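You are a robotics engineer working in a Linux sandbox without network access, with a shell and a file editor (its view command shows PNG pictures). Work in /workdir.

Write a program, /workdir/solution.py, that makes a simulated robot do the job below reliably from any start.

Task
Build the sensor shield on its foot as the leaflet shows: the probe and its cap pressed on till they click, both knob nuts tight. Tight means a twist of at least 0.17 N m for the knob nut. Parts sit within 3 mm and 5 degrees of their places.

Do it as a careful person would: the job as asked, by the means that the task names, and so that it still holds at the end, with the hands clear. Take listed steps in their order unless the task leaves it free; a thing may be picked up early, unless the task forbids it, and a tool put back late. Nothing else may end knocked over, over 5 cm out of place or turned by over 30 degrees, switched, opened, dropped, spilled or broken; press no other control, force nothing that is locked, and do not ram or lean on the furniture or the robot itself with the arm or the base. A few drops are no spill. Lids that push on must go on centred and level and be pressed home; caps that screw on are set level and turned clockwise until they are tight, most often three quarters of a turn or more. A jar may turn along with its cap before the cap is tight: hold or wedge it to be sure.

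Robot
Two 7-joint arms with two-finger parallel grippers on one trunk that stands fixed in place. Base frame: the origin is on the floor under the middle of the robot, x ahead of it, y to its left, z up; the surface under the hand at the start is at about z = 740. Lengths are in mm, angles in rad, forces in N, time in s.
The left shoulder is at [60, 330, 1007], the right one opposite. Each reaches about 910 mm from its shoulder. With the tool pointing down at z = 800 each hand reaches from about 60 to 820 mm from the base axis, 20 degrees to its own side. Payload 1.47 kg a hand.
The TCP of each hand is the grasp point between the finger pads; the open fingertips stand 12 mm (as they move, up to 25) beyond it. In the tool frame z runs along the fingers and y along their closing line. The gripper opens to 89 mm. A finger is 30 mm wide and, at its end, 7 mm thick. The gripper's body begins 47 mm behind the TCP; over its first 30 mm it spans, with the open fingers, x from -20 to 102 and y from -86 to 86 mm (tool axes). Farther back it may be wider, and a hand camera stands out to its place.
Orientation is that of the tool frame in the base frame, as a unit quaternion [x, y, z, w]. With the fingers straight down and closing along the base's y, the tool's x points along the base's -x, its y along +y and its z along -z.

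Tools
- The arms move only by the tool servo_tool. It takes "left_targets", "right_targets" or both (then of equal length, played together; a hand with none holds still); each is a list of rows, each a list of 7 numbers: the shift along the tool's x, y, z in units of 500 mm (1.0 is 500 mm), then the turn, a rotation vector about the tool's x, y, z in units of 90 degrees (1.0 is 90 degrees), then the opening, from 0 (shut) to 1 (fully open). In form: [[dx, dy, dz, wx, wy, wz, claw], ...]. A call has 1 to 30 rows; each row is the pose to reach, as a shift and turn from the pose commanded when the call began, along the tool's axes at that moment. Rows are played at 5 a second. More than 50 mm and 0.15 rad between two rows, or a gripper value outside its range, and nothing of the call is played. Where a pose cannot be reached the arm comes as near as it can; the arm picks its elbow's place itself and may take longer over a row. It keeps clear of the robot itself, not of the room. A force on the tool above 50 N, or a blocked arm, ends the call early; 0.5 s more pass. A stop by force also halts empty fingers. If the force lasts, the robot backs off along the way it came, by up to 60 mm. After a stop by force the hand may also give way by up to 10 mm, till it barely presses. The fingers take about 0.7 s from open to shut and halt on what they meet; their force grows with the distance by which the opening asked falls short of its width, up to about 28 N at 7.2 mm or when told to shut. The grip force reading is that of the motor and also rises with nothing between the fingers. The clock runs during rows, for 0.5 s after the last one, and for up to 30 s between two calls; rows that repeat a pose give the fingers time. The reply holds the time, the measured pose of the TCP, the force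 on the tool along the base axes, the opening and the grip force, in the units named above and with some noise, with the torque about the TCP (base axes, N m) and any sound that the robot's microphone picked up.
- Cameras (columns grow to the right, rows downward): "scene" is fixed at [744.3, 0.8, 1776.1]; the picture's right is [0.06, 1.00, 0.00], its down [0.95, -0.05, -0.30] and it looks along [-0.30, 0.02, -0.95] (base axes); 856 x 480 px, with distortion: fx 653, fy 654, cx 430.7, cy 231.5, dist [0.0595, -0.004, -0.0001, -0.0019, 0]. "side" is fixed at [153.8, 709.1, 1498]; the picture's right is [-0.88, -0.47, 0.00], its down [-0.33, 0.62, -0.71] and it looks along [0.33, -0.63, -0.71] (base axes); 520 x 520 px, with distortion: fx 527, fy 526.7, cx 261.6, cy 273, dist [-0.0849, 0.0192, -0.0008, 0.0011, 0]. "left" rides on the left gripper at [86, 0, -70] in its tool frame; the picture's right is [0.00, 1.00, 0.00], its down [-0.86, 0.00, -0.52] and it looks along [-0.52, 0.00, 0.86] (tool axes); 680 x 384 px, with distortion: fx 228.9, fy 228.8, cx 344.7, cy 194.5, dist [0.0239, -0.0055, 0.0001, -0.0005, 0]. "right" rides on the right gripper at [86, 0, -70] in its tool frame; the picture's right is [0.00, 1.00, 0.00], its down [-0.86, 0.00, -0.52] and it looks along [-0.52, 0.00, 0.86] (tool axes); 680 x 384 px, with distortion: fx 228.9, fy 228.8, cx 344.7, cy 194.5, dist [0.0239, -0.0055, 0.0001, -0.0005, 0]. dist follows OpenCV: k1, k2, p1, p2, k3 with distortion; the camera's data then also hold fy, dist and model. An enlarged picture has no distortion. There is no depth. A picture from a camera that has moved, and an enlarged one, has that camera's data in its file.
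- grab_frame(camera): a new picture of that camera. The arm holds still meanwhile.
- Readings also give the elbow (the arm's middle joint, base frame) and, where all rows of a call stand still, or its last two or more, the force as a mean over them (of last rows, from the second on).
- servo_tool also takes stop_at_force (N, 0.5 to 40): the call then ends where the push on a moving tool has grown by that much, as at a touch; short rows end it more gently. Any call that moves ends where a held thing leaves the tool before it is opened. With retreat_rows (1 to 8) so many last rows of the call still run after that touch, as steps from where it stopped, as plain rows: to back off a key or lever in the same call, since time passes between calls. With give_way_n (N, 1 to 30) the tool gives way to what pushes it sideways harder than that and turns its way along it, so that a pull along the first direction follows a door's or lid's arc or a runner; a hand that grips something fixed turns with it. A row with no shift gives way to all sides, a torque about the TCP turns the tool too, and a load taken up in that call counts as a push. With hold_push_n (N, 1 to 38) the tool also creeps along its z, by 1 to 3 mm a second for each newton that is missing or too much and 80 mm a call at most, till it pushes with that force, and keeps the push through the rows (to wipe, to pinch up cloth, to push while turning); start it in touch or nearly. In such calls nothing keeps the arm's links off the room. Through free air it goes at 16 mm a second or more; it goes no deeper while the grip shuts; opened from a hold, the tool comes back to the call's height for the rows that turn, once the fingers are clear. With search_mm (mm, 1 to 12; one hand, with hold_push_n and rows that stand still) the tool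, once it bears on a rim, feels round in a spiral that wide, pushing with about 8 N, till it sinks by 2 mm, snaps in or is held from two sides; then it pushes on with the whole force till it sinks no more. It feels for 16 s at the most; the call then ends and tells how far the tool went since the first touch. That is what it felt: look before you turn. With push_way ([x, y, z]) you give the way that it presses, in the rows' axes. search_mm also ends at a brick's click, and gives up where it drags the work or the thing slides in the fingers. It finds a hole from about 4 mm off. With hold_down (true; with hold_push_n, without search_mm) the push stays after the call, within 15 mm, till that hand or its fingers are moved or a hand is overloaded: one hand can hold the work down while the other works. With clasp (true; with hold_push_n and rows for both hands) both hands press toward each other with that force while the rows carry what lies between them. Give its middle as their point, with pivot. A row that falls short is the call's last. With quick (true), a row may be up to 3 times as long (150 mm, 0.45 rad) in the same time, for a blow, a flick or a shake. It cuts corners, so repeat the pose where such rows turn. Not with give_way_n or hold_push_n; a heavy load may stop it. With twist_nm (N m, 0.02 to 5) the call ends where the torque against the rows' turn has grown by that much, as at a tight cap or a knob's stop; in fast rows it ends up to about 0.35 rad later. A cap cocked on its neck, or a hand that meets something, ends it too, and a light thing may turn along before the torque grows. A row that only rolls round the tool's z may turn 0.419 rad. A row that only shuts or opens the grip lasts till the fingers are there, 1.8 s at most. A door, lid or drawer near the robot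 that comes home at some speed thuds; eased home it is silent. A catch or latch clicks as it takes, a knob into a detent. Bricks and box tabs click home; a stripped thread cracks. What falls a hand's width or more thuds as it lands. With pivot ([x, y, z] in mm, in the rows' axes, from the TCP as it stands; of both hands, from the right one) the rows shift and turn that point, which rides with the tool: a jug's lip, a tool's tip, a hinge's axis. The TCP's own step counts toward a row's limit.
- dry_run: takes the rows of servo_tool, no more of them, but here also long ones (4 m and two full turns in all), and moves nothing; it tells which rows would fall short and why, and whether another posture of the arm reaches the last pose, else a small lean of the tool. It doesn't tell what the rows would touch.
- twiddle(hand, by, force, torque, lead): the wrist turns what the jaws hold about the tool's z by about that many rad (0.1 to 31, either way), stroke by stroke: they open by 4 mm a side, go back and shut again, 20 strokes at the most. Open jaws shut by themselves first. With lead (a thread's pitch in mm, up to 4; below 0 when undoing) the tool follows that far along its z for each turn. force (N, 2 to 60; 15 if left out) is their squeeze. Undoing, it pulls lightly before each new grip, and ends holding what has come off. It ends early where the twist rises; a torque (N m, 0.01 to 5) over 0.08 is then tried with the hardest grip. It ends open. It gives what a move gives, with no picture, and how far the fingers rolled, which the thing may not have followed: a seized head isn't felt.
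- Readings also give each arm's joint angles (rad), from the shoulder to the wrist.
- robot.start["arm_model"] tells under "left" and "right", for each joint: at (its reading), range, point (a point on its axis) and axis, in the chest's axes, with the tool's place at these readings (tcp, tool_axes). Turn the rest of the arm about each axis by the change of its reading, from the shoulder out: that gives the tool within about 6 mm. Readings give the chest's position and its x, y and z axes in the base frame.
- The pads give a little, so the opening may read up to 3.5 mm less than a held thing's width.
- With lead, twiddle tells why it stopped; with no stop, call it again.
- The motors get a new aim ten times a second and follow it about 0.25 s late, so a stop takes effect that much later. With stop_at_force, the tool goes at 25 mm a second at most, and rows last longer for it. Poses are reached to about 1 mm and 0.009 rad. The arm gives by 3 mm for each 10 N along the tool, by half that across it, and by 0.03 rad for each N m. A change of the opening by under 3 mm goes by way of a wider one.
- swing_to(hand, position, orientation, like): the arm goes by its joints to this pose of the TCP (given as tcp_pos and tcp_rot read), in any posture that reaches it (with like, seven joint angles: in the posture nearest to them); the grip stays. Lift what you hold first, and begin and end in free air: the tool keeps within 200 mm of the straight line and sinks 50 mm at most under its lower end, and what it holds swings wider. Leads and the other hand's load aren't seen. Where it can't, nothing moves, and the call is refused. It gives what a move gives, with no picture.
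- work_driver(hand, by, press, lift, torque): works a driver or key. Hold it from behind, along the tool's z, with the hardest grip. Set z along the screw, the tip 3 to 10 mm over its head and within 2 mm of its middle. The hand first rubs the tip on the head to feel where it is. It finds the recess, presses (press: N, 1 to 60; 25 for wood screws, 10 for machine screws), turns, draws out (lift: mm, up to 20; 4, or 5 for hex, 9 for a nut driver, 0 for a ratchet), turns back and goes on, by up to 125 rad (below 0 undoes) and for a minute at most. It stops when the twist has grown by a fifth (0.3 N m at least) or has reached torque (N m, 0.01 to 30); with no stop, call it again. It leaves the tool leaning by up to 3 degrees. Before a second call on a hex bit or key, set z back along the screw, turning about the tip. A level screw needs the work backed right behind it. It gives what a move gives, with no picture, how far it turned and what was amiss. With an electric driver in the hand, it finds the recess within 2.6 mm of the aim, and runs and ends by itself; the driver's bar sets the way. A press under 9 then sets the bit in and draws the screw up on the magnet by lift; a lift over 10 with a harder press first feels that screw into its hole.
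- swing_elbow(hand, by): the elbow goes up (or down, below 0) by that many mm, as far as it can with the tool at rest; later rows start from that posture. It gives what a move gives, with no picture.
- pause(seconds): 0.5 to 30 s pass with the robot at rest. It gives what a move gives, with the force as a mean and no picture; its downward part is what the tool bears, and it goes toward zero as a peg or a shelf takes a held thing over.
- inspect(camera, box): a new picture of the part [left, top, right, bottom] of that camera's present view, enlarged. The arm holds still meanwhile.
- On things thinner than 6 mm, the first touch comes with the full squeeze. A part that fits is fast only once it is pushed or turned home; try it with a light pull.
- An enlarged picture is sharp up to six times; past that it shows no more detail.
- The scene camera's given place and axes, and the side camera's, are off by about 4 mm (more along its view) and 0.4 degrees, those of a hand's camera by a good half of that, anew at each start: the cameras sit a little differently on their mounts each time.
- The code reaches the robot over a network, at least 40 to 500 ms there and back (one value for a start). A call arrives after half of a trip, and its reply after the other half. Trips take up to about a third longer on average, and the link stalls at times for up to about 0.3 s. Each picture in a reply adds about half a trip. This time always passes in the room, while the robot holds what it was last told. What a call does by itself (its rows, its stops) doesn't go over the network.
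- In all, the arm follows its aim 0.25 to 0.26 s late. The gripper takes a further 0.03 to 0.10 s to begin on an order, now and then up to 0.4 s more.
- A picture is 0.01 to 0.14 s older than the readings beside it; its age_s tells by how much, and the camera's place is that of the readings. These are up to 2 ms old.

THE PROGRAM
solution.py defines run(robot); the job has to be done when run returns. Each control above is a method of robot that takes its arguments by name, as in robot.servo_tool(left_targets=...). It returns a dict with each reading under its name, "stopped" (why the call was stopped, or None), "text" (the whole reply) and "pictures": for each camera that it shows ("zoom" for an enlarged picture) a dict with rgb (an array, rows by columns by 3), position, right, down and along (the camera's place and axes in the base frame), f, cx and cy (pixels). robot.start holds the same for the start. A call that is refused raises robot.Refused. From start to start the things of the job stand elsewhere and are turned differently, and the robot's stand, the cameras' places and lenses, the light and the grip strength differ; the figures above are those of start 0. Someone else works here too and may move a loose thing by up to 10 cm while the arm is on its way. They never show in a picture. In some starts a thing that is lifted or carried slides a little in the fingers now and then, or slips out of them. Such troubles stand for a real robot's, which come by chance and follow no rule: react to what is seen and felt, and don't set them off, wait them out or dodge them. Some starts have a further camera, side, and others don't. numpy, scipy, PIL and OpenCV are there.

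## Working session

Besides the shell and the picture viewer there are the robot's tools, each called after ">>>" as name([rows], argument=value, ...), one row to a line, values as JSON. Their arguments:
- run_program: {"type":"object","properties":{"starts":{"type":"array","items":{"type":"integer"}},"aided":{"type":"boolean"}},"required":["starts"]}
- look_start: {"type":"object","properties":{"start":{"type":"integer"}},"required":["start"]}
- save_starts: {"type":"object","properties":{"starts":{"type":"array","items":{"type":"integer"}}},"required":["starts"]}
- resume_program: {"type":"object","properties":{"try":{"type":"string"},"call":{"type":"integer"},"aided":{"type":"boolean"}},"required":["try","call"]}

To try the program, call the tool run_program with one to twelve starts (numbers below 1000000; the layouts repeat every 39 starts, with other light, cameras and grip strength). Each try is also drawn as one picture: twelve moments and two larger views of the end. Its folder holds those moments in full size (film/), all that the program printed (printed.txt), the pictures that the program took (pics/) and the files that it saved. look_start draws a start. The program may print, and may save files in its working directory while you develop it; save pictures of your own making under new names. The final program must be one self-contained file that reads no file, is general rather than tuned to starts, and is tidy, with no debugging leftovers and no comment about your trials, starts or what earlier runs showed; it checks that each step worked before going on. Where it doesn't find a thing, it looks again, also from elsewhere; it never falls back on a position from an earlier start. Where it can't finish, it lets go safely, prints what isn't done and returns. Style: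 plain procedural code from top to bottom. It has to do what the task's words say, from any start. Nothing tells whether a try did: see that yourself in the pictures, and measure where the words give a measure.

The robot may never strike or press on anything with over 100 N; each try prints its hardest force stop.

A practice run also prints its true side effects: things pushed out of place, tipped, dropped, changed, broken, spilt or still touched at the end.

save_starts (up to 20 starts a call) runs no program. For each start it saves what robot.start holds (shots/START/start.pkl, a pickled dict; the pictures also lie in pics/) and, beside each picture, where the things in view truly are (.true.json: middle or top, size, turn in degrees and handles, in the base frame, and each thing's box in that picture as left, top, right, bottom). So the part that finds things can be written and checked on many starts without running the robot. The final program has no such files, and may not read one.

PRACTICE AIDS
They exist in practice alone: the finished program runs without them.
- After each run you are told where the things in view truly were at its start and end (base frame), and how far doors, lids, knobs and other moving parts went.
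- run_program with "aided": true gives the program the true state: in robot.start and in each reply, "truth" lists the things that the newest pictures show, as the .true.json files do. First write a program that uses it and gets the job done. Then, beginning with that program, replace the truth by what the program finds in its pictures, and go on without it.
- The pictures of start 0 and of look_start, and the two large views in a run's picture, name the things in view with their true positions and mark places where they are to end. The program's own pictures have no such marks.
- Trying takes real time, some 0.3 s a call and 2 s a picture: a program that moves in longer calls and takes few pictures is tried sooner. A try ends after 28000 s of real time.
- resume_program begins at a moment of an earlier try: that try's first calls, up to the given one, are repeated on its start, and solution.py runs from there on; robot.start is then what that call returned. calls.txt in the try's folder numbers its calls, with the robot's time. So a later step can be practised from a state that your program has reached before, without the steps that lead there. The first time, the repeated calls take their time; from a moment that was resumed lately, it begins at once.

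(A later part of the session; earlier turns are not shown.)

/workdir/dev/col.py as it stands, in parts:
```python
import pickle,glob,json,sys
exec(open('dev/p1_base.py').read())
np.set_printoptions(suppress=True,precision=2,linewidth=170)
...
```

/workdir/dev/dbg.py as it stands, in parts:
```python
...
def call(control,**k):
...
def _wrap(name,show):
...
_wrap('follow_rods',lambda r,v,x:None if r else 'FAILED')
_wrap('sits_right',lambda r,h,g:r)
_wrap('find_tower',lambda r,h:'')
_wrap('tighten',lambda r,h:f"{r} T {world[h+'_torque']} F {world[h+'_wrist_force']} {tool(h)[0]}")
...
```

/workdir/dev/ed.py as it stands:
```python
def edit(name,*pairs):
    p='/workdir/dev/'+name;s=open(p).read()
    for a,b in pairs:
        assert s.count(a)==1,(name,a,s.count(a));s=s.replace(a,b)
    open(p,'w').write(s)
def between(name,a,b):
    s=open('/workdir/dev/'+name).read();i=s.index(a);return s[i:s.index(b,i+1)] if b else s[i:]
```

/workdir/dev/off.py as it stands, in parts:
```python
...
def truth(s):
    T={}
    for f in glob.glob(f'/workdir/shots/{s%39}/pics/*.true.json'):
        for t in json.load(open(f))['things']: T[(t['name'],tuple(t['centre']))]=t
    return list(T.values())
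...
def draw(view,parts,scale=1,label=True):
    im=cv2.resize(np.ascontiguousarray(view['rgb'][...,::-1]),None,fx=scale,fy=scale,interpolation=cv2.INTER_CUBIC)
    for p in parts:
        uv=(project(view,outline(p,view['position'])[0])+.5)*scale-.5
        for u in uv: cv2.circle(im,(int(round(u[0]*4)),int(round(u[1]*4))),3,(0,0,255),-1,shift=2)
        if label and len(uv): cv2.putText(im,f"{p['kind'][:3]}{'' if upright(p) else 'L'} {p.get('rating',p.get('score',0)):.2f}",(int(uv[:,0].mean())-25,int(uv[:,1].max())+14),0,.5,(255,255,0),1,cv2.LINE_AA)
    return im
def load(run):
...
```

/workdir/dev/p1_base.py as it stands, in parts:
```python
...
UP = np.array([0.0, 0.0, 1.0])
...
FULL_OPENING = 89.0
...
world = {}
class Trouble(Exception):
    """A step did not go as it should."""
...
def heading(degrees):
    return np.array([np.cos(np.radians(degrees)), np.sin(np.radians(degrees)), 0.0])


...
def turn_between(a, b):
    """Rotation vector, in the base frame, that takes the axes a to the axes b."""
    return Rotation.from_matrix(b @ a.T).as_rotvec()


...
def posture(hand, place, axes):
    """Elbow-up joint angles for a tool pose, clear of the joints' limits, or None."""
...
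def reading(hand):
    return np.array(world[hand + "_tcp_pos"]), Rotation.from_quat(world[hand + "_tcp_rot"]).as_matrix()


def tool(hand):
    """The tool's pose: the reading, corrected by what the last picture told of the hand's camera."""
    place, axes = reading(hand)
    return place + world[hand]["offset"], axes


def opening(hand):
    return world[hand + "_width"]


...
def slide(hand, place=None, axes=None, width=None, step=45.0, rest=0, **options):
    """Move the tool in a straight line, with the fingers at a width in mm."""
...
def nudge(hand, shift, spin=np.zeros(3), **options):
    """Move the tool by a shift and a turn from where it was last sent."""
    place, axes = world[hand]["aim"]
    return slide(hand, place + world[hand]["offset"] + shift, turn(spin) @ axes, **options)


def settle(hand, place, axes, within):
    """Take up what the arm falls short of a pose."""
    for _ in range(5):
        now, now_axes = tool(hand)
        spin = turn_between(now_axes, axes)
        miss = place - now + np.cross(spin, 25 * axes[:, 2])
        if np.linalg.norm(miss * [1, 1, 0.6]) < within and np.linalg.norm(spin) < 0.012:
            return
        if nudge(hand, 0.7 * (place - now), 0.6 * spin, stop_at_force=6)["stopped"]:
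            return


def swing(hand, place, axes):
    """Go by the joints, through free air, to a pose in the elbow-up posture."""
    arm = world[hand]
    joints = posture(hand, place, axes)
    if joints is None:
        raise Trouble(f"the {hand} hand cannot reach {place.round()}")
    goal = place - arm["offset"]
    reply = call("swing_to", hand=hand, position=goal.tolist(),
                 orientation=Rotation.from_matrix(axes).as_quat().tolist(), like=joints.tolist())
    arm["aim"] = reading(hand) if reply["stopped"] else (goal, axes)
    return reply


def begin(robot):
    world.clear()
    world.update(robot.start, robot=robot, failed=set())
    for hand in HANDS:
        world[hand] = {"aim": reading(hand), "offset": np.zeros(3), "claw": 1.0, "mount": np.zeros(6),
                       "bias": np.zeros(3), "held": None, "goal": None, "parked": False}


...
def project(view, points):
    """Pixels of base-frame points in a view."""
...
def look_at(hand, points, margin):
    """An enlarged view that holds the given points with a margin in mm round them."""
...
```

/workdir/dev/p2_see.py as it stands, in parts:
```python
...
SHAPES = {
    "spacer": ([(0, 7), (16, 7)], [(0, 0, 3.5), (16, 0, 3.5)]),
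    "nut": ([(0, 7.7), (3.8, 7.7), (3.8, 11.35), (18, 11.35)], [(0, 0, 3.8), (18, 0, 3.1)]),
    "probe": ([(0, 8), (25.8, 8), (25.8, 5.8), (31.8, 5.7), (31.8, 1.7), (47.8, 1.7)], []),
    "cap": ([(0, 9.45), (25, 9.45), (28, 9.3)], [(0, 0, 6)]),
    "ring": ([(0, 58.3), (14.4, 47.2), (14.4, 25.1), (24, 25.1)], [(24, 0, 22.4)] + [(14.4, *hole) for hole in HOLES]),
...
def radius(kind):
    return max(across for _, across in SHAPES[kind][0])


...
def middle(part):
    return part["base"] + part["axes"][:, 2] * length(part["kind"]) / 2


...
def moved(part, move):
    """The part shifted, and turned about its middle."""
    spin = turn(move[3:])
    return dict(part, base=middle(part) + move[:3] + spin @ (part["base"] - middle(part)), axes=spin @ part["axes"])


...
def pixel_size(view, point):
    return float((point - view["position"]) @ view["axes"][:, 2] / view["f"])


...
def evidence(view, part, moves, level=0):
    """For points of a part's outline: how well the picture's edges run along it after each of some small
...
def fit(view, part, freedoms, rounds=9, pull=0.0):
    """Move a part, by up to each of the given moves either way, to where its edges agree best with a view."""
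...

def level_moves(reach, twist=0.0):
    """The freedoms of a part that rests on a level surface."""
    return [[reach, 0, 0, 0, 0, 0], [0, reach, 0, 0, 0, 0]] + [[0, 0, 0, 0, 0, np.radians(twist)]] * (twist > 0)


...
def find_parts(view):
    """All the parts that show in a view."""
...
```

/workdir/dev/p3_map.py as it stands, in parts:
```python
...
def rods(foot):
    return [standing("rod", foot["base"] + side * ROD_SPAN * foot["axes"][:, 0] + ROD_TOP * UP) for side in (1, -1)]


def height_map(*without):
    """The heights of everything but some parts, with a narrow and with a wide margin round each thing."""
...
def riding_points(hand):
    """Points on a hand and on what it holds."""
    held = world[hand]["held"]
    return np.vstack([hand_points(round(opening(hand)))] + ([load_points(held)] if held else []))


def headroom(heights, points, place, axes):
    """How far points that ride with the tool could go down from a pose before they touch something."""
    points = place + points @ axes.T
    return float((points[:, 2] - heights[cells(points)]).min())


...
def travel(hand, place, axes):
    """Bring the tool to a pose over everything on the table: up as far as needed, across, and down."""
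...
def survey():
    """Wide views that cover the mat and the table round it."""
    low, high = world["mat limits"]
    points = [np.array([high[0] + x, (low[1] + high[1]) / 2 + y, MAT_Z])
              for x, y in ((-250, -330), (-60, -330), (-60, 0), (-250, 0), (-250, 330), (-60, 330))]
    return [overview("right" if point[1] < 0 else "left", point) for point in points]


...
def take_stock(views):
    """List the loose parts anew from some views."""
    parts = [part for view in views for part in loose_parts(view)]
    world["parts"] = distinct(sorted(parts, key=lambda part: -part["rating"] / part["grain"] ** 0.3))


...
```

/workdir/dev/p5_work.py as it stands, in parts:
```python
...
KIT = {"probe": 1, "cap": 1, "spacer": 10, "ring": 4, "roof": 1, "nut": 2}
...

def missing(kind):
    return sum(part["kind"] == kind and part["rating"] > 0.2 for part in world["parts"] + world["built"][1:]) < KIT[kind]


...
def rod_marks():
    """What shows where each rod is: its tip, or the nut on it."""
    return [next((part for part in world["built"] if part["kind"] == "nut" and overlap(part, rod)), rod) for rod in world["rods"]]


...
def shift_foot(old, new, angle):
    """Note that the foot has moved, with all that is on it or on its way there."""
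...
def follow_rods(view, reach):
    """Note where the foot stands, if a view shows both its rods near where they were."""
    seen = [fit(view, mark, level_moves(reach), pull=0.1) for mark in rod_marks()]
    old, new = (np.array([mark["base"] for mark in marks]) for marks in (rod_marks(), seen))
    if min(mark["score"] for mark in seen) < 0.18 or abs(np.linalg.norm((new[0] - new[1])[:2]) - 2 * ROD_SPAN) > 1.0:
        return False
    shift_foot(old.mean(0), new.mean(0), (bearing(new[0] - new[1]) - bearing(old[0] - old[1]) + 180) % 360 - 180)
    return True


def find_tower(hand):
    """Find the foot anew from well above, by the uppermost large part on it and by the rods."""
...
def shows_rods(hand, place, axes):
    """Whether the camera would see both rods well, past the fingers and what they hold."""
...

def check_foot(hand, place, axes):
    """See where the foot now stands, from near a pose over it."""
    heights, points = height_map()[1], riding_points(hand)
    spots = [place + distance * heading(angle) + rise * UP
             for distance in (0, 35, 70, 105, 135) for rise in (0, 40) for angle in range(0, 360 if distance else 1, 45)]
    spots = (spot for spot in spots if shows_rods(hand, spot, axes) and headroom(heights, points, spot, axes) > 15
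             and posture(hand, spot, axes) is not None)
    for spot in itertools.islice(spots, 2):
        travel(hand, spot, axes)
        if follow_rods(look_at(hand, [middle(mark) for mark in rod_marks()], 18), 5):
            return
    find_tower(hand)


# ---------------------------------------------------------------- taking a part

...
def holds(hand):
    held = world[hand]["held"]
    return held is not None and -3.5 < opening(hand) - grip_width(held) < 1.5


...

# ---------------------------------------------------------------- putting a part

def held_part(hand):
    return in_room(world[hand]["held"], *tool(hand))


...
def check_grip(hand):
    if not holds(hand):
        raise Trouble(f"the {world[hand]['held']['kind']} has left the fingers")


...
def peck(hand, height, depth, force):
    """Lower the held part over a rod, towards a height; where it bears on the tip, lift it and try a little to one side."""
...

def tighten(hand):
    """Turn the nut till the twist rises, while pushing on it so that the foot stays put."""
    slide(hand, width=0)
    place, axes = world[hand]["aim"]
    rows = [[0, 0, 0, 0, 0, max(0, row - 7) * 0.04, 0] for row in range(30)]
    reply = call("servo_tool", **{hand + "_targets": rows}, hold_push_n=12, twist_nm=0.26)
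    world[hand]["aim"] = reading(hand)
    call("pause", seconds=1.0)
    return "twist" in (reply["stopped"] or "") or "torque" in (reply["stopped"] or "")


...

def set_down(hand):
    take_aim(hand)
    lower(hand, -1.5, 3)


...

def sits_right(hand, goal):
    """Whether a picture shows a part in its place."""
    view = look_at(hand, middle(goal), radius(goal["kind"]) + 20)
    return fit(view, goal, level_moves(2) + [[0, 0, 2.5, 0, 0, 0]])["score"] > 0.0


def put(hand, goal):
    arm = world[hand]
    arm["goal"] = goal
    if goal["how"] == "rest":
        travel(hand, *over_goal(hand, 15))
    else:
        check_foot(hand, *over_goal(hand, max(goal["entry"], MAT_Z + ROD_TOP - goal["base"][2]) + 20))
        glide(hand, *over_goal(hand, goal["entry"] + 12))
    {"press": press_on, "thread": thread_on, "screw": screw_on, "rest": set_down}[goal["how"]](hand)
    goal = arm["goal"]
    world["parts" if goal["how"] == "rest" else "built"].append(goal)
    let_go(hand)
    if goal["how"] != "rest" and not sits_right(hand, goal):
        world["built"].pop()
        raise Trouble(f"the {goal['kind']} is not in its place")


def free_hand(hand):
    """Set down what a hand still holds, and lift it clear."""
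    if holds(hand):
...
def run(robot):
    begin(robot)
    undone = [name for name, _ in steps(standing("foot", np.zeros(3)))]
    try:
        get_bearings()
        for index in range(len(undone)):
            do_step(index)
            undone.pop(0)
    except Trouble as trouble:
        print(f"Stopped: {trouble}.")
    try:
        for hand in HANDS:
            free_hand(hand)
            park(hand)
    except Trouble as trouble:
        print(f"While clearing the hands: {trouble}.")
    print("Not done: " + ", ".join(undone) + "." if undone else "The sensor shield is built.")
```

```bash
cd /workdir; cat runs/015_start21/o.txt | cut -c1-220; cat dev/t7.py; ls runs | tail -20
```

```text
look_closely t806 c434 v0 nut [ 651.7 -298.2  749. ] 0.49 -> nut [ 651.  -297.6  749. ] 0.46 n5
line_up t806 c434 v0 right nut [ 651.  -297.6  749. ] 0.46 way [180   0   0  10] -> screw yaw 180 tilt 0 cost 1.9
settle t812 c436 v0  [-0.   0.5  0.1] [ 2. -4.  0.] n1
settle t813 c437 v0  [ 0.3  0.3 -0.2] [ 2. -4.  0.] n0
seen_in_hand t814 c439 v1  d [-0.6  0.1 -0. ] rot [0. 0. 0.] score 0.37 offset [-1.14 -0.8   0.71]
pick_up t816 c440 v1 w 21.0 held [-0.8  0.1 31.5]
follow_rods t823 c444 v2 FAILED
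shift_foot t824 c446 v3  [-0.4   0.47] 0.15 -> [478.9  -30.22] 90.2
seen_in_hand t826 c448 v4  d [ 0.  -0.1  0.1] rot [-0. -0.  0.] score 0.37 offset [-1.35 -0.72  0.72]
settle t833 c454 v4  [-0.2  0.  -0.2] [-4.  2. -1.] n5
   > lower<peck<screw_on [834.1, 455] [479.    7.4 896.7] F [0.7, -0.5, 0.8] T [-0.01, -0.02, -0.04] w 21.0 row 1: FORCE {}
peck t834 c455 v4 off [-0.4  0.7  6.1] F [0.7, -0.5, 0.8] w 21.0
   > screw_on<put<do_step [895.4, 456] [478.7   7.9 893.2] F [-0.3, -1.2, 0.7] T [-0.02, -0.02, -0.01] w 32.2  {'fingers rolled': 17.802, 'strokes': 7}
   > screw_on<put<do_step [964.9, 458] [479.1   8.1 890.2] F [0.1, 0.2, 0.3] T [0.05, -0.01, -0.04] w 32.2  {'fingers rolled': 18.85, 'strokes': 7}
   > screw_on<put<do_step [985.8, 460] [479.3   8.2 890.3] F [0.0, -0.7, -0.4] T [0.01, 0.01, -0.01] w 32.2 the twist at the wrist rose to the torque asked for {'fingers rolled': 0.541, 'strokes': 2}
   > tighten<screw_on<put [993.6, 463] [480.3   9.1 888.7] F [-1.3, -0.3, -0.4] T [0.0, -0.02, -0.07] w 21.3 row 20: the torque grew by the amount asked {}
   > tighten<screw_on<put [995.3, 464] [480.3   9.1 888.7] F [0.2, 0.4, -0.6] T [-0.04, -0.03, -0.04] w 21.3  {}
tighten t995 c464 v7 True T [-0.04, -0.03, -0.04] F [0.2, 0.4, -0.6] [480.34   9.12 888.69]
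screw_on t995 c464 v7 off [ 1.5  1.9 -1.9] F [0.2, 0.4, -0.6] w 21.3
sits_right t998 c467 v8 True
do_step t998 c467 v8 checkpoint 0 built 19 real 1585

look_closely t1003 c470 v9 nut [ 308.5 -199.5  760. ] 0.53 -> nut [ 308.1 -198.6  760. ] 0.47 n4
line_up t1003 c470 v9 right nut [ 308.1 -198.6  760. ] 0.47 way [105   0   0  10] -> screw yaw 60 tilt 0 cost 2.0
settle t1009 c472 v9  [0.4 0.1 0.1] [-1. -4.  5.] n1
settle t1011 c473 v9  [-0.4  0.1 -0.3] [ 0. -3.  5.] n0
seen_in_hand t1012 c475 v10  d [-0.5  0.1 -0. ] rot [ 0.  0. -0.] score 0.38 offset [-0.87 -0.39  0.7 ]
pick_up t1014 c476 v10 w 22.6 held [-0.3  0.1 31.7]
follow_rods t1017 c479 v11 FAILED
shift_foot t1019 c481 v12  [0.45 1.58] -0.23 -> [479.35 -28.64] 90.0
seen_in_hand t1021 c483 v13  d [ 0.  -0.2  0.1] rot [ 0.  0. -0.] score 0.38 offset [-0.36 -0.15  0.83]
settle t1027 c489 v13  [-0.5 -0.9 -0.2] [ 5.  7. -1.] n5
peck t1028 c490 v13 off [0.5 0.8 6. ] F [2.8, 2.7, 2.3] w 22.6
   > screw_on<put<do_step [1096.5, 491] [479.  -65.7 894.6] F [0.2, 0.1, -0.4] T [0.02, -0.03, 0.01] w 35.0  {'fingers rolled': 18.85, 'strokes': 7}
   > screw_on<put<do_step [1166.1, 493] [479.2 -65.2 892.4] F [0.1, 0.3, -0.2] T [0.01, 0.0, -0.01] w 35.0  {'fingers rolled': 18.85, 'strokes': 7}
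   > screw_on<put<do_step [1190.0, 495] [479.1 -65.7 892.6] F [-0.4, -0.2, 0.0] T [-0.01, 0.0, -0.01] w 34.5 the twist at the wrist rose to the torque asked for {'fingers rolled': 0.785, 'strokes': 2}
   > tighten<screw_on<put [1198.2, 498] [479.4 -66.1 892.6] F [-0.2, -0.2, 0.0] T [0.04, 0.02, -0.07] w 21.7 row 17: the torque grew by the amount asked {}
   > tighten<screw_on<put [1199.9, 499] [479.4 -66.  892.6] F [-0.1, 1.4, -0.1] T [0.0, -0.01, 0.0] w 21.1  {}
tighten t1200 c499 v16 True T [0.0, -0.01, 0.0] F [-0.1, 1.4, -0.1] [479.45 -66.01 892.61]
screw_on t1200 c499 v16 off [-0.1 -0.9  1.9] F [-0.1, 1.4, -0.1] w 21.1
sits_right t1202 c502 v17 True
do_step t1202 c502 v17 checkpoint 1 built 20 real 2196

real 2201 sim [1208.1, 505]
exec(open('/workdir/dev/off.py').read())
for run in ('014_start37','014_start21'):
    V=load('runs/'+run)
    for i,v in enumerate(V):
        if v['tag']=='look_in_hand':
            h=seen_in_hand(v,v['held'],np.array([.4,.4,3]));s=f"{i} {h['kind']:6s} d {(middle(h)-middle(v['held'])).round(1)} rot {np.degrees(turn_between(v['held']['axes'],h['axes']))[1:].round(1)} {h['score']:.2f}"
        if v['tag']=='sits_right':
            g=v['built'][-1];r=[fit(v,m,level_moves(5),pull=.1) for m in rods(v['built'][0])]
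            F=[[0,0,3,0,0,0],[0,1.5,0,0,0,0],[1.5,0,0,0,0,0]]
            print(s,f"| sits {fit(v,g,F)['score']:.2f} next {fit(v,dict(g,base=g['base']+18.4*UP),F)['score']:.2f} rods",' '.join(f"{(a['base']-b['base'])[:2].round(1)} {a['score']:.2f}" for a,b in zip(r,rods(v['built'][0]))))
010_start17
010_start19
010_start21
010_start33
010_start34
010_start36
010_start37
010_start4
010_start6
011_start0
012_start17
013_start18
013_start21
013_start24
013_start37
014_start0
014_start18
014_start21
014_start37
015_start21
```

```bash
cd /workdir; cat > dev/t8.py <<'E'
exec(open('/workdir/dev/off.py').read())
V=load('runs/015_start21');ims=[]
for i in (2,3,11,12):
    v=V[i];world['built']=v['built'];world['rods']=rods(v['built'][0])
    seen=[fit(v,m,level_moves(5),pull=.1) for m in rod_marks()]
    print(i,[((a['base']-b['base'])[:2].round(1),round(a['score'],2)) for a,b in zip(seen,rod_marks())],pixel_size(v,seen[0]['base']))
    ims.append(draw(v,seen,1))
cv2.imwrite('m.png',np.vstack([np.hstack(ims[:2]),np.hstack(ims[2:])]))
E
python dev/t8.py
```

```text
2 [(array([-0.4,  0.9]), 0.54), (array([3.1, 2.5]), 0.19)] 0.1644175105567888
3 [(array([-0.5,  0.6]), 0.47), (array([-0.3,  0.3]), 0.34)] 0.16665600428292152
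11 [(array([0.6, 2.1]), 0.55), (array([ 0.1, -2.4]), 0.28)] 0.24701146619326536
12 [(array([0.6, 1.9]), 0.6), (array([0.3, 1.3]), 0.54)] 0.2907579846719177
```

View /workdir/m.png

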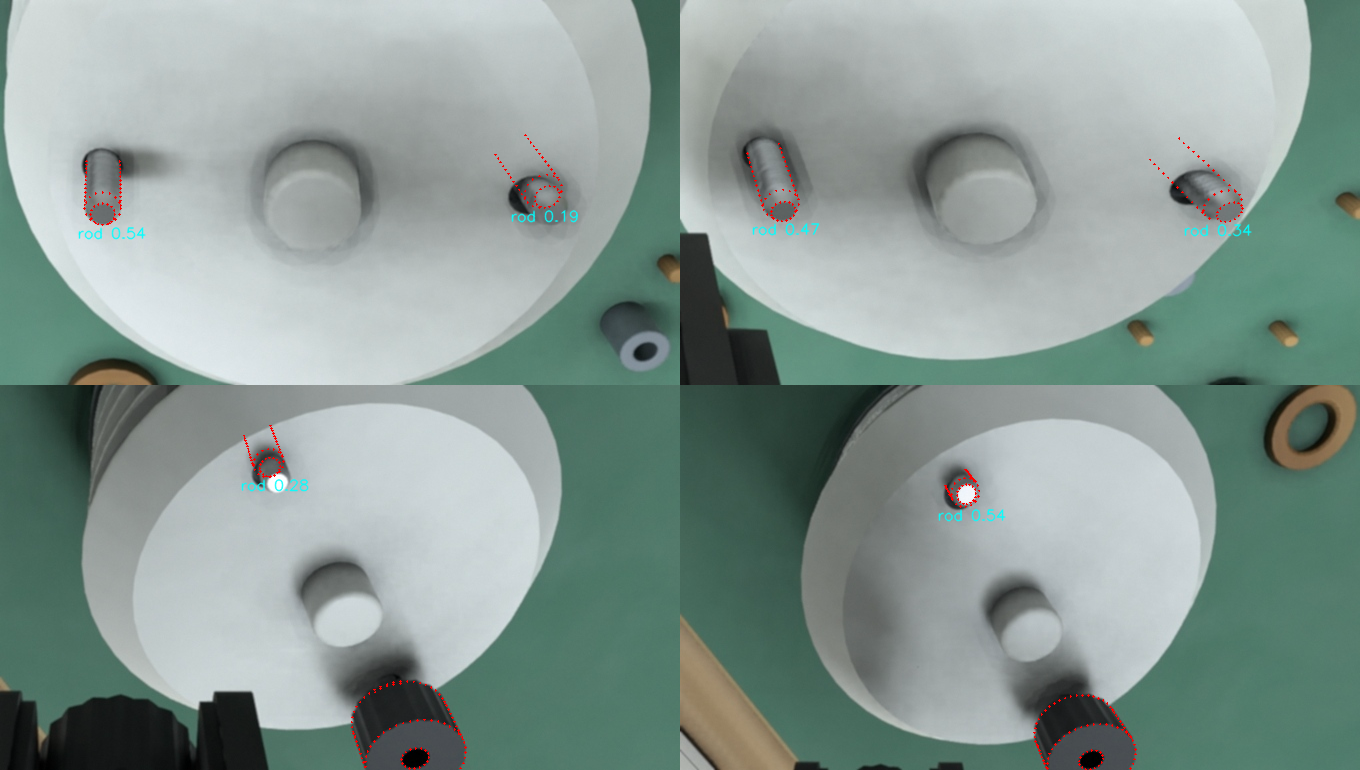

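```bash
cd /workdir; cat > dev/t8.py <<'E'
exec(open('/workdir/dev/off.py').read())
SHAPES['stub']=([(-10,3),(-2,3),(0,2)],[])
def peaks(v,m,reach=5):
    n=int(reach/0.2);st=np.mgrid[-n:n+1,-n:n+1].reshape(2,-1).T*0.2
    moves=np.column_stack([st,np.zeros((len(st),4))])
    a,s,_=evidence(v,m,moves,1);sc=(a@s).reshape(2*n+1,-1)
    pk=(sc>=ndimage.maximum_filter(sc,7)).ravel();idx=np.argsort(-(sc.ravel()*pk))[:3]
    return ' '.join(f"{st[i].round(1)}:{sc.ravel()[i]:.2f}" for i in idx)
for run,sel in (('015_start21',(2,3,11,12)),('014_start21',None),('014_start37',None)):
    V=load('runs/'+run)
    for i in sel or [i for i,v in enumerate(V) if v['tag']=='sits_right'][::3]:
        v=V[i];world['built']=v['built'];world['rods']=rods(v['built'][0])
        for m in rod_marks():
            print(run[-2:],i,len(v['built']),m['kind'],peaks(v,m),' | ',peaks(v,dict(m,kind='stub')) if m['kind']=='rod' else '')
E
python dev/t8.py
```

```text
21 2 18 rod [-0.4  0.8]:0.42 [-4.2  0.8]:0.14 [2.8 0.8]:0.13  |  [-0.4  0.8]:0.38 [3.  0.8]:0.18 [-1.6 -5. ]:0.10
21 2 18 rod [-0.2  0.8]:0.24 [4.  2.2]:0.16 [3.  2.6]:0.16  |  [-0.2  0.8]:0.30 [4.  2.2]:0.16 [2.4 2.8]:0.16
21 3 18 rod [-0.4  0.6]:0.37 [3. 2.]:0.19 [3.4 1. ]:0.18  |  [-0.4  0.6]:0.30 [4.8 1.6]:0.18 [3.2 2. ]:0.18
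21 3 18 rod [-0.2  0.4]:0.26 [-3.4  1.8]:0.12 [-2.6 -2.4]:0.11  |  [-0.2  0.4]:0.32 [ 1.2 -1.4]:0.15 [-3.6  1.6]:0.13
21 11 19 nut [0.6 2.2]:0.46 [ 0.6 -4.4]:0.17 [-0.4 -4.6]:0.14  |  
21 11 19 rod [0.2 1.4]:0.38 [ 0.2 -2.4]:0.26 [-0.2 -3.8]:0.18  |  [0.2 1.4]:0.43 [ 0.2 -2.2]:0.27 [0.4 3.2]:0.18
21 12 19 nut [0.6 2. ]:0.49 [ 1.8 -4.8]:0.13 [-1.2 -4.2]:0.10  |  
21 12 19 rod [0.4 1.2]:0.46 [ 0.6 -2.6]:0.25 [ 0.8 -0.8]:0.24  |  [0.4 1. ]:0.46 [ 0.8 -0.8]:0.27 [ 0.6 -2.4]:0.25
21 20 2 rod [-5. -5.]:0.00 [-5.  -4.8]:0.00 [-5.  -4.6]:0.00  |  [-5. -5.]:0.00 [-5.  -4.8]:0.00 [-5.  -4.6]:0.00
21 20 2 rod [-5. -5.]:0.00 [-5.  -4.8]:0.00 [-5.  -4.6]:0.00  |  [-5. -5.]:0.00 [-5.  -4.8]:0.00 [-5.  -4.6]:0.00
21 36 5 rod [-5. -5.]:0.00 [-5.  -4.8]:0.00 [-5.  -4.6]:0.00  |  [-5. -5.]:0.00 [-5.  -4.8]:0.00 [-5.  -4.6]:0.00
21 36 5 rod [-5. -5.]:0.00 [-5.  -4.8]:0.00 [-5.  -4.6]:0.00  |  [-5. -5.]:0.00 [-5.  -4.8]:0.00 [-5.  -4.6]:0.00
21 45 8 rod [-5. -5.]:0.00 [-5.  -4.8]:0.00 [-5.  -4.6]:0.00  |  [-5. -5.]:0.00 [-5.  -4.8]:0.00 [-5.  -4.6]:0.00
21 45 8 rod [-5. -5.]:0.00 [-5.  -4.8]:0.00 [-5.  -4.6]:0.00  |  [-5. -5.]:0.00 [-5.  -4.8]:0.00 [-5.  -4.6]:0.00
21 54 11 rod [-5. -5.]:0.00 [-5.  -4.8]:0.00 [-5.  -4.6]:0.00  |  [-5. -5.]:0.00 [-5.  -4.8]:0.00 [-5.  -4.6]:0.00
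21 54 11 rod [-5. -5.]:0.00 [-5.  -4.8]:0.00 [-5.  -4.6]:0.00  |  [-5. -5.]:0.00 [-5.  -4.8]:0.00 [-5.  -4.6]:0.00
21 63 14 rod [-5. -5.]:0.00 [-5.  -4.8]:0.00 [-5.  -4.6]:0.00  |  [-5. -5.]:0.00 [-5.  -4.8]:0.00 [-5.  -4.6]:0.00
21 63 14 rod [0. 0.]:0.39 [0.  1.4]:0.32 [0.  2.6]:0.26  |  [-5. -5.]:0.00 [-5.  -4.8]:0.00 [-5.  -4.6]:0.00
21 72 17 rod [-5. -5.]:0.00 [-5.  -4.8]:0.00 [-5.  -4.6]:0.00  |  [-5. -5.]:0.00 [-5.  -4.8]:0.00 [-5.  -4.6]:0.00
21 72 17 rod [0.  0.2]:0.41 [ 0.  -2.2]:0.16 [-0.2 -4. ]:0.16  |  [0. 0.]:0.37 [ 0.  -2.2]:0.19 [-0.2 -3.8]:0.18
21 85 20 nut [-5. -5.]:0.00 [-5.  -4.8]:0.00 [-5.  -4.6]:0.00  |  
21 85 20 nut [-3.8 -5. ]:0.03 [ 1.4 -4.6]:0.02 [2.6 2.6]:0.02  |  
37 18 2 rod [-5. -5.]:0.00 [-5.  -4.8]:0.00 [-5.  -4.6]:0.00  |  [-5. -5.]:0.00 [-5.  -4.8]:0.00 [-5.  -4.6]:0.00
37 18 2 rod [ 0.  -0.4]:0.45 [0.4 0.4]:0.38 [-2.  -4.2]:0.28  |  [ 0.  -0.4]:0.37 [-0.2 -1.2]:0.26 [-1.  -3.2]:0.26
37 27 5 rod [-5. -5.]:0.00 [-5.  -4.8]:0.00 [-5.  -4.6]:0.00  |  [-5. -5.]:0.00 [-5.  -4.8]:0.00 [-5.  -4.6]:0.00
37 27 5 rod [-5. -5.]:0.00 [-5.  -4.8]:0.00 [-5.  -4.6]:0.00  |  [-5. -5.]:0.00 [-5.  -4.8]:0.00 [-5.  -4.6]:0.00
37 36 8 rod [-5. -5.]:0.00 [-5.  -4.8]:0.00 [-5.  -4.6]:0.00  |  [-5. -5.]:0.00 [-5.  -4.8]:0.00 [-5.  -4.6]:0.00
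37 36 8 rod [-5. -5.]:0.00 [-5.  -4.8]:0.00 [-5.  -4.6]:0.00  |  [-5. -5.]:0.00 [-5.  -4.8]:0.00 [-5.  -4.6]:0.00
37 45 11 rod [-5. -5.]:0.00 [-5.  -4.8]:0.00 [-5.  -4.6]:0.00  |  [-5. -5.]:0.00 [-5.  -4.8]:0.00 [-5.  -4.6]:0.00
37 45 11 rod [-5. -5.]:0.00 [-5.  -4.8]:0.00 [-5.  -4.6]:0.00  |  [-5. -5.]:0.00 [-5.  -4.8]:0.00 [-5.  -4.6]:0.00
37 54 14 rod [-5. -5.]:0.00 [-5.  -4.8]:0.00 [-5.  -4.6]:0.00  |  [-5. -5.]:0.00 [-5.  -4.8]:0.00 [-5.  -4.6]:0.00
37 54 14 rod [-5. -5.]:0.00 [-5.  -4.8]:0.00 [-5.  -4.6]:0.00  |  [-5. -5.]:0.00 [-5.  -4.8]:0.00 [-5.  -4.6]:0.00
37 63 17 rod [-5. -5.]:0.00 [-5.  -4.8]:0.00 [-5.  -4.6]:0.00  |  [-5. -5.]:0.00 [-5.  -4.8]:0.00 [-5.  -4.6]:0.00
37 63 17 rod [ 0.  -0.2]:0.32 [-0.2 -4.2]:0.16 [0.  1.4]:0.14  |  [ 0.  -0.2]:0.31 [-0.6 -5. ]:0.17 [ 0.  -2.2]:0.15
37 78 20 nut [-5. -5.]:0.00 [-5.  -4.8]:0.00 [-5.  -4.6]:0.00  |  
37 78 20 nut [-3.2 -4.2]:0.08 [-5.  -3.8]:0.07 [-0.6 -4.4]:0.07  |  
```

```bash
cd /workdir; cat > /tmp/a.py <<'E'
exec(open('/workdir/dev/off.py').read())
import collections
for s in range(39):
    T=truth(s);print(s,dict(collections.Counter(t['name'].rstrip('0123456789_ ') for t in T)))
V=load('runs/015_start21')
for p in world['parts']: print(p['kind'],middle(p),p['rating'])
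E
python /tmp/a.py | cut -c1-200; ls runs/015_start21 runs/014_start21; cat runs/015_start21/printed.txt | head
```

```text
0 {'shield spacer': 10, 'louvre ring': 4, 'shield roof': 1, 'temperature probe': 1}
1 {'shield spacer': 10, 'louvre ring': 4, 'shield roof': 1, 'temperature probe': 1}
2 {'shield spacer': 10, 'louvre ring': 4, 'shield roof': 1, 'temperature probe': 1}
3 {'shield spacer': 10, 'louvre ring': 4, 'shield roof': 1, 'temperature probe': 1}
4 {'shield spacer': 10, 'louvre ring': 4, 'shield roof': 1, 'temperature probe': 1}
5 {'shield spacer': 10, 'louvre ring': 4, 'shield roof': 1, 'temperature probe': 1}
6 {'shield spacer': 10, 'louvre ring': 4, 'shield roof': 1, 'temperature probe': 1}
7 {'shield spacer': 10, 'louvre ring': 4, 'shield roof': 1, 'temperature probe': 1}
8 {'shield spacer': 10, 'louvre ring': 4, 'shield roof': 1, 'temperature probe': 1}
9 {'shield spacer': 10, 'louvre ring': 4, 'shield roof': 1, 'temperature probe': 1}
10 {'shield spacer': 10, 'louvre ring': 4, 'shield roof': 1, 'temperature probe': 1}
11 {'shield spacer': 10, 'louvre ring': 4, 'shield roof': 1, 'temperature probe': 1}
12 {'shield spacer': 10, 'louvre ring': 4, 'shield roof': 1, 'temperature probe': 1}
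13 {'shield spacer': 10, 'louvre ring': 4, 'shield roof': 1, 'temperature probe': 1}
14 {'shield spacer': 10, 'louvre ring': 4, 'shield roof': 1, 'temperature probe': 1}
15 {'shield spacer': 10, 'louvre ring': 4, 'shield roof': 1, 'temperature probe': 1}
16 {'shield spacer': 10, 'louvre ring': 4, 'shield roof': 1, 'temperature probe': 1}
17 {'shield spacer': 10, 'louvre ring': 4, 'shield roof': 1, 'temperature probe': 1}
18 {'shield spacer': 10, 'louvre ring': 4, 'shield roof': 1, 'temperature probe': 1}
19 {'shield spacer': 10, 'louvre ring': 4, 'shield roof': 1, 'temperature probe': 1}
20 {'shield spacer': 10, 'louvre ring': 4, 'shield roof': 1, 'temperature probe': 1}
21 {'shield spacer': 10, 'louvre ring': 4, 'shield roof': 1, 'temperature probe': 1}
22 {'shield spacer': 10, 'louvre ring': 4, 'shield roof': 1, 'temperature probe': 1}
23 {'shield spacer': 10, 'louvre ring': 4, 'shield roof': 1, 'temperature probe': 1}
24 {'shield spacer': 10, 'louvre ring': 4, 'shield roof': 1, 'temperature probe': 1}
25 {'shield spacer': 10, 'louvre ring': 4, 'shield roof': 1, 'temperature probe': 1}
26 {'shield spacer': 10, 'louvre ring': 4, 'shield roof': 1, 'temperature probe': 1}
27 {'shield spacer': 10, 'louvre ring': 4, 'shield roof': 1, 'temperature probe': 1}
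28 {'shield spacer': 10, 'louvre ring': 4, 'shield roof': 1, 'temperature probe': 1}
29 {'shield spacer': 10, 'louvre ring': 4, 'shield roof': 1, 'temperature probe': 1}
30 {'shield spacer': 10, 'louvre ring': 4, 'shield roof': 1, 'temperature probe': 1}
31 {'shield spacer': 10, 'louvre ring': 4, 'shield roof': 1, 'temperature probe': 1}
32 {'shield spacer': 10, 'louvre ring': 4, 'shield roof': 1, 'temperature probe': 1}
33 {'shield spacer': 10, 'louvre ring': 4, 'shield roof': 1, 'temperature probe': 1}
34 {'shield spacer': 10, 'louvre ring': 4, 'shield roof': 1, 'temperature probe': 1}
35 {'shield spacer': 10, 'louvre ring': 4, 'shield roof': 1, 'temperature probe': 1}
36 {'shield spacer': 10, 'louvre ring': 4, 'shield roof': 1, 'temperature probe': 1}
37 {'shield spacer': 10, 'louvre ring': 4, 'shield roof': 1, 'temperature probe': 1}
38 {'shield spacer': 10, 'louvre ring': 4, 'shield roof': 1, 'temperature probe': 1}
spacer [350.8    2.96 759.  ] 0.19836038268117365
nut [ 441.67 -205.65  762.6 ] 0.31327517699422314
nut [ 441.87 -137.99  762.6 ] 0.30799861872037987
runs/014_start21:
calls.txt
film
film.png
log.pkl
o.txt
pics
printed.txt
solution.py

runs/015_start21:
calls.txt
film
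film.png
log.pkl
o.txt
pics
printed.txt
solution.py
```

```bash
cd /workdir; grep -n -i "nut" runs/014_start21/o.txt | cut -c1-700 | head -20; cat > /tmp/a.py <<'E'
exec(open('/workdir/dev/off.py').read())
V=load('runs/015_start21')
ims=[draw(V[i],V[i]['known'],1) for i in (0,9)]
V=load('runs/014_start21')
ims+=[draw(V[i],find_parts(V[i]),1) for i in (0,1)]
cv2.imwrite('m.png',np.vstack([np.hstack(ims[:2]),np.hstack(ims[2:])]))
E
python /tmp/a.py
```

```text
3:take_stock t89 c39 v17 19: cap [ 608.9 -162.1  764.5] 0.57 | nut [ 308.5 -199.5  760. ] 0.51 | nut [ 651.9 -298.3  749. ] 0.50 | probe [ 307.5 -235.7  775. ] 0.35 | ring [533.8 283.8 763. ] 0.48 | ring [533.8 133.7 763. ] 0.45 | ring [376.8 110.6 763. ] 0.44 | ring [383.8 283.9 763. ] 0.45 | roof [ 519.5 -173.4  764.2] 0.45 | spacer [280.3 -34.2 748. ] 0.62 | spacer [ 444.6 -447.4  748. ] 0.58 | spacer [ 362.1 -196.1  759. ] 0.51 | spacer [ 309.3 -440.3  748. ] 0.49 | spacer [ 420.1 -215.9  759. ] 0.46 | spacer [ 359.3 -425.5  759. ] 0.46 | spacer [394.4 -43.9 759. ] 0.46 | spacer [332.  22. 759.] 0.44 | spacer [397.6 -97.2 759. ] 0.45 | spacer [610.5 -15.9 759. ] 0.32
42:take_stock t278 c123 v33 17: nut [ 308.5 -199.5  760. ] 0.53 | nut [ 651.7 -298.2  749. ] 0.49 | ring [533.9 283.9 763. ] 0.48 | ring [377.1 110.6 763. ] 0.45 | ring [533.9 133.5 763. ] 0.44 | ring [384.  283.9 763. ] 0.45 | roof [ 519.3 -173.3  764.2] 0.44 | spacer [280.3 -34.1 748. ] 0.61 | spacer [ 408.7 -401.7  759. ] 0.56 | spacer [ 444.2 -447.4  748. ] 0.57 | spacer [ 362.1 -196.   759. ] 0.50 | spacer [ 309.4 -440.4  748. ] 0.48 | spacer [ 420.3 -215.8  759. ] 0.46 | spacer [332.  22. 759.] 0.45 | spacer [394.4 -44.1 759. ] 0.45 | spacer [610.4 -15.8 759. ] 0.32 | spacer [346.8   2.6 759. ] 0.18
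174:look_closely t796 c434 v76 nut [ 651.7 -298.2  749. ] 0.49 -> nut [ 650.6 -298.   749. ] 0.37 n5
175:line_up t796 c434 v76 right nut [ 650.6 -298.   749. ] 0.37 way [180   0   0  10] -> screw yaw 180 tilt 0 cost 1.9
191:look_closely t998 c464 v82 nut [ 308.5 -199.5  760. ] 0.53 -> nut [ 308.4 -198.4  760. ] 0.31 n4
192:line_up t998 c464 v82 right nut [ 308.4 -198.4  760. ] 0.31 way [60  0  0 10] -> screw yaw 60 tilt 0 cost 1.9
```

View /workdir/m.png

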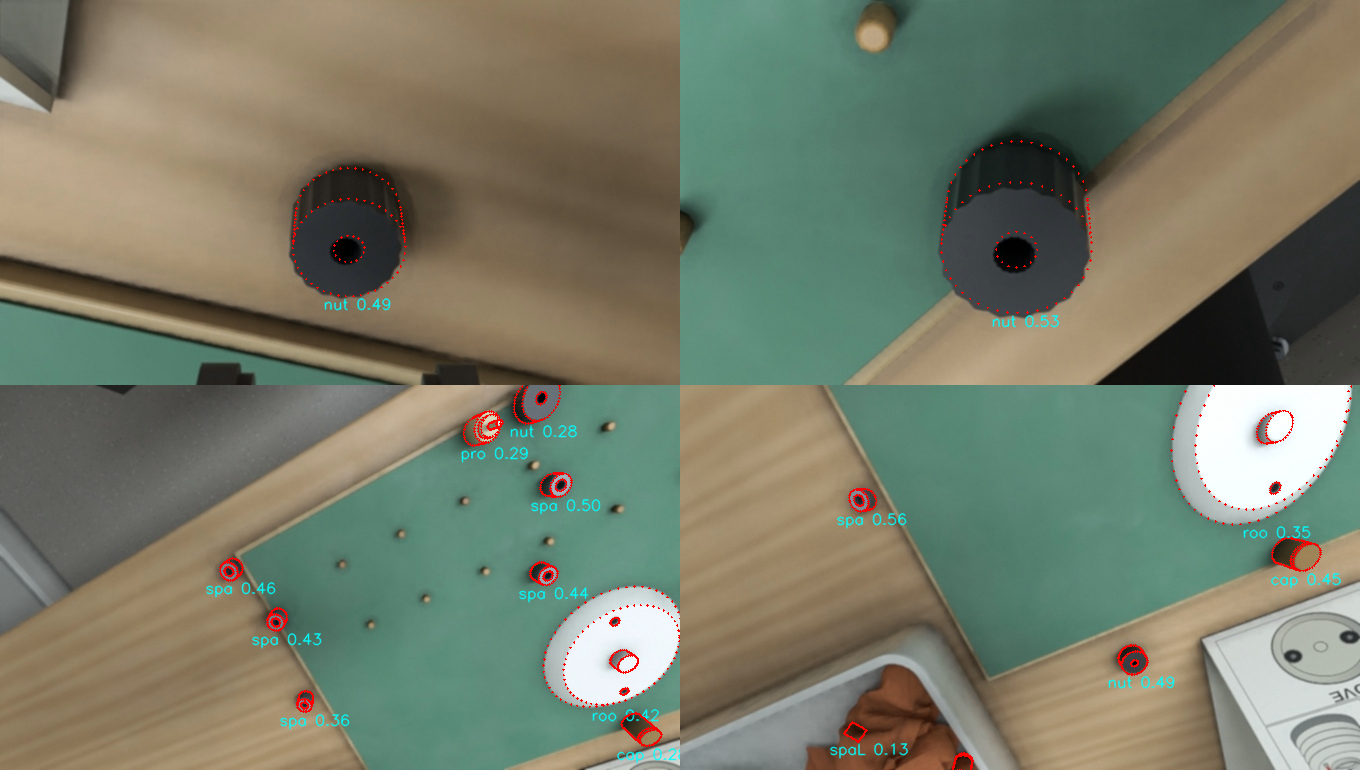

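```bash
cd /workdir; cat > /tmp/e.py <<'E'
exec(open('/workdir/dev/ed.py').read())
edit('p1_base.py',(between('p1_base.py','def settle(','def swing('),'''def settle(hand, place, axes, within):
    """Take up what the arm falls short of a pose; it comes down anew each time, as its friction depends on the way."""
    for share in (1.0, 0.8, 0.6):
        now, now_axes = tool(hand)
        spin = turn_between(now_axes, axes)
        miss = place - now + np.cross(spin, 25 * axes[:, 2])
        if np.linalg.norm(miss * [1, 1, 0.5]) < within and np.linalg.norm(spin) < 0.012:
            return
        if nudge(hand, share * (place - now) + 6 * UP, share * spin)["stopped"] or nudge(hand, -6 * UP, stop_at_force=6)["stopped"]:
            return


'''))
edit('p2_see.py',('''def level_moves(''','''def scan(view, part, reach):
    """A part moved level to where its edges agree best with a view, searched finely enough for a rod's tip."""
    steps = np.mgrid[-reach:reach + 0.1:0.2, -reach:reach + 0.1:0.2].reshape(2, -1).T
    moves = np.column_stack([steps, np.zeros((len(steps), 4))])
    values, shares, _ = evidence(view, part, moves, 1)
    best = np.argmax(values @ shares - 0.025 * np.minimum(np.linalg.norm(steps, axis=1), 2))
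    return fit(view, moved(part, moves[best]), level_moves(0.3))


def level_moves('''))
edit('p5_work.py',('seen = [fit(view, mark, level_moves(reach), pull=0.1) for mark in rod_marks()]','seen = [scan(view, mark, reach) for mark in rod_marks()]'),
(between('p5_work.py','def check_foot(','# ---------------------------------------------------------------- taking a part'),'''def spots_near(hand, place, axes, will_do):
    """Free places for the tool near a pose that pass a test, the nearest first."""
    heights, points = height_map()[1], riding_points(hand)
    for distance, rise, angle in itertools.product((0, 35, 70, 105, 135), (0, 40), range(0, 360, 45)):
        spot = place + distance * heading(angle) + rise * UP
        if ((distance or not angle) and will_do(spot) and headroom(heights, points, spot, axes) > 15
                and posture(hand, spot, axes) is not None):
            yield spot


def check_foot(hand, place, axes):
    """See where the foot now stands, from near a pose over it."""
    for spot in itertools.islice(spots_near(hand, place, axes, lambda spot: shows_rods(hand, spot, axes)), 0, 4, 3):
        travel(hand, spot, axes)
        if follow_rods(look_at(hand, [middle(mark) for mark in rod_marks()], 18), 5):
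            return
    find_tower(hand)


'''),
(between('p5_work.py','def tighten(','def set_down('),'''def twiddle(hand, angle):
    reply = call("twiddle", hand=hand, by=angle, force=15.0, torque=0.07 if angle > 0 else 0.4, lead=float(np.sign(angle)))
    world[hand]["aim"] = reading(hand)
    world[hand]["claw"] = 0.0 if holds(hand) else opening(hand) / FULL_OPENING
    return reply


def tighten(hand):
    """Turn the nut on, pushing so that the foot stays put; gives the turn in rad till the twist rose, or None."""
    slide(hand, width=0)
    check_grip(hand)
    before = tool(hand)[1]
    rows = [[0, 0, 0, 0, 0, max(0, row - 7) * 0.04, 0] for row in range(30)]
    reply = call("servo_tool", **{hand + "_targets": rows}, hold_push_n=12, twist_nm=TIGHT_TWIST)
    world[hand]["aim"] = reading(hand)
    return np.linalg.norm(turn_between(before, tool(hand)[1])) if "torque" in (reply["stopped"] or "") else None


def screw_on(hand):
    """Set the held nut on its rod and turn it down till it is tight; one that binds or does not take comes off again."""
    arm, rolled = world[hand], 0.0
    peck(hand, arm["goal"]["entry"] - 7, 1.8, 7)
    for _ in range(6):
        reply = twiddle(hand, 22.0)
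        rolled += reply.get("fingers rolled", 0.0)
        if "twist" in (reply["stopped"] or "") and rolled > 20:
            if tighten(hand) is not None and (tighten(hand) or np.inf) < 0.45:
                shift_foot(middle(arm["goal"]), tool(hand)[0], 0.0)
                return
        elif reply["stopped"] or rolled > 65:
            break
    for _ in range(4):
        if twiddle(hand, -22.0)["stopped"] or holds(hand):
            break
    raise Trouble("the nut does not come tight")


'''),
(between('p5_work.py','def sits_right(','def put('),'''def shows_in_place(hand, goal):
    view = look_at(hand, middle(goal), radius(goal["kind"]) + 20)
    seen = fit(view, goal, level_moves(2) + [[0, 0, 2.5, 0, 0, 0]])
    apart = np.linalg.norm(project(view, middle(seen)) - project(view, middle(goal))) * pixel_size(view, middle(goal))
    return seen["score"] > 0.25 and apart < 2.5


def sits_right(hand, goal):
    """Whether a picture, from here or else from further up, shows a part in its place."""
    if shows_in_place(hand, goal):
        return True
    slide(hand, width=FULL_OPENING)
    check_foot(hand, *tool(hand))
    return shows_in_place(hand, world["built"][-1])


'''),
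('''    if goal["how"] != "rest" and not sits_right(hand, goal):
        world["built"].pop()
        raise Trouble(f"the {goal['kind']} is not in its place")
''','''    if goal["how"] != "rest" and not sits_right(hand, goal):
        take_stock(survey())
        if count(goal["kind"]) > KIT[goal["kind"]]:
            world["built"].pop()
            raise Trouble(f"the {goal['kind']} has fallen off")
        world["unseen"].append(goal["kind"])
'''),
('''def missing(kind):
    return sum(part["kind"] == kind and part["rating"] > 0.2 for part in world["parts"] + world["built"][1:]) < KIT[kind]
''','''def count(kind):
    return sum(part["kind"] == kind and part["rating"] > 0.2 for part in world["parts"] + world["built"][1:])


def missing(kind):
    return count(kind) < KIT[kind]
'''),
('''# ---------------------------------------------------------------- putting a part
''','''# ---------------------------------------------------------------- putting a part

TIGHT_TWIST = 0.26

'''),
('''    print("Not done: "''','''    for kind in world["unseen"]:
        print(f"A {kind} was put on, but no picture showed it in its place.")
    print("Not done: "'''))
edit('p1_base.py',('failed=set())','failed=set(), unseen=[])'))
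edit('dbg.py',("_wrap('sits_right',lambda r,h,g:r)","_wrap('sits_right',lambda r,h,g:r)\n_wrap('shows_in_place',lambda r,h,g:None if r else 'NOT SEEN')"))
E
python /tmp/e.py; grep -n "count" dev/p[1-5]*.py | cut -c1-150; grep -n "shut on nothing" -r runs/014*/o.txt | cut -c1-250 | head -3
```

```text
dev/p1_base.py:139:    count = int(np.clip(np.ceil(max(np.linalg.norm(shift) / step, np.linalg.norm(twist) / 0.14)), 1, 30 - rest))
dev/p1_base.py:140:    shares = np.minimum(np.arange(1, count + rest + 1) / count, 1.0)
dev/p2_see.py:154:    count = {1: 15, 2: 5, 3: 4}.get(len(freedoms), 2)
dev/p2_see.py:155:    grid = np.stack(np.meshgrid(*[np.arange(-count, count + 1) / count] * len(freedoms)), -1).reshape(-1, len(freedoms))
dev/p2_see.py:157:    spacing = sweep.max() / count / max(pixel_size(view, middle(part)), 0.02)
dev/p2_see.py:275:    sectors = np.sort(np.bincount(sector, values[0] * shares, 6) / (np.bincount(sector, shares, 6) + 1e-3))
dev/p2_see.py:359:    mat = labels == np.bincount(labels[labels > 0]).argmax()
dev/p5_work.py:36:def count(kind):
dev/p5_work.py:41:    return count(kind) < KIT[kind]
dev/p5_work.py:409:        if count(goal["kind"]) > KIT[goal["kind"]]:
runs/014_start21/o.txt:198:   > screw_on<put<do_step [1049.9, 483] [472.9 -75.9 883.7] F [-0.2, 0.0, 1.0] T [0.02, -0.03, 0.05] w 0.0 the grip shut on nothing {'heard': 'thud', 'fingers rolled': 0.0, 'strokes': 0}
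runs/014_start21/o.txt:199:      ['heard: thud', 'fingers rolled: 0.0', 'strokes: 0', 'stopped: the grip shut on nothing']
runs/014_start37/o.txt:197:   > screw_on<put<do_step [996.8, 466] [629.2 124.  872. ] F [0.1, 0.1, -0.5] T [0.02, 0.02, 0.05] w 0.0 the grip shut on nothing {'fingers rolled': 0.0, 'strokes': 0}
```

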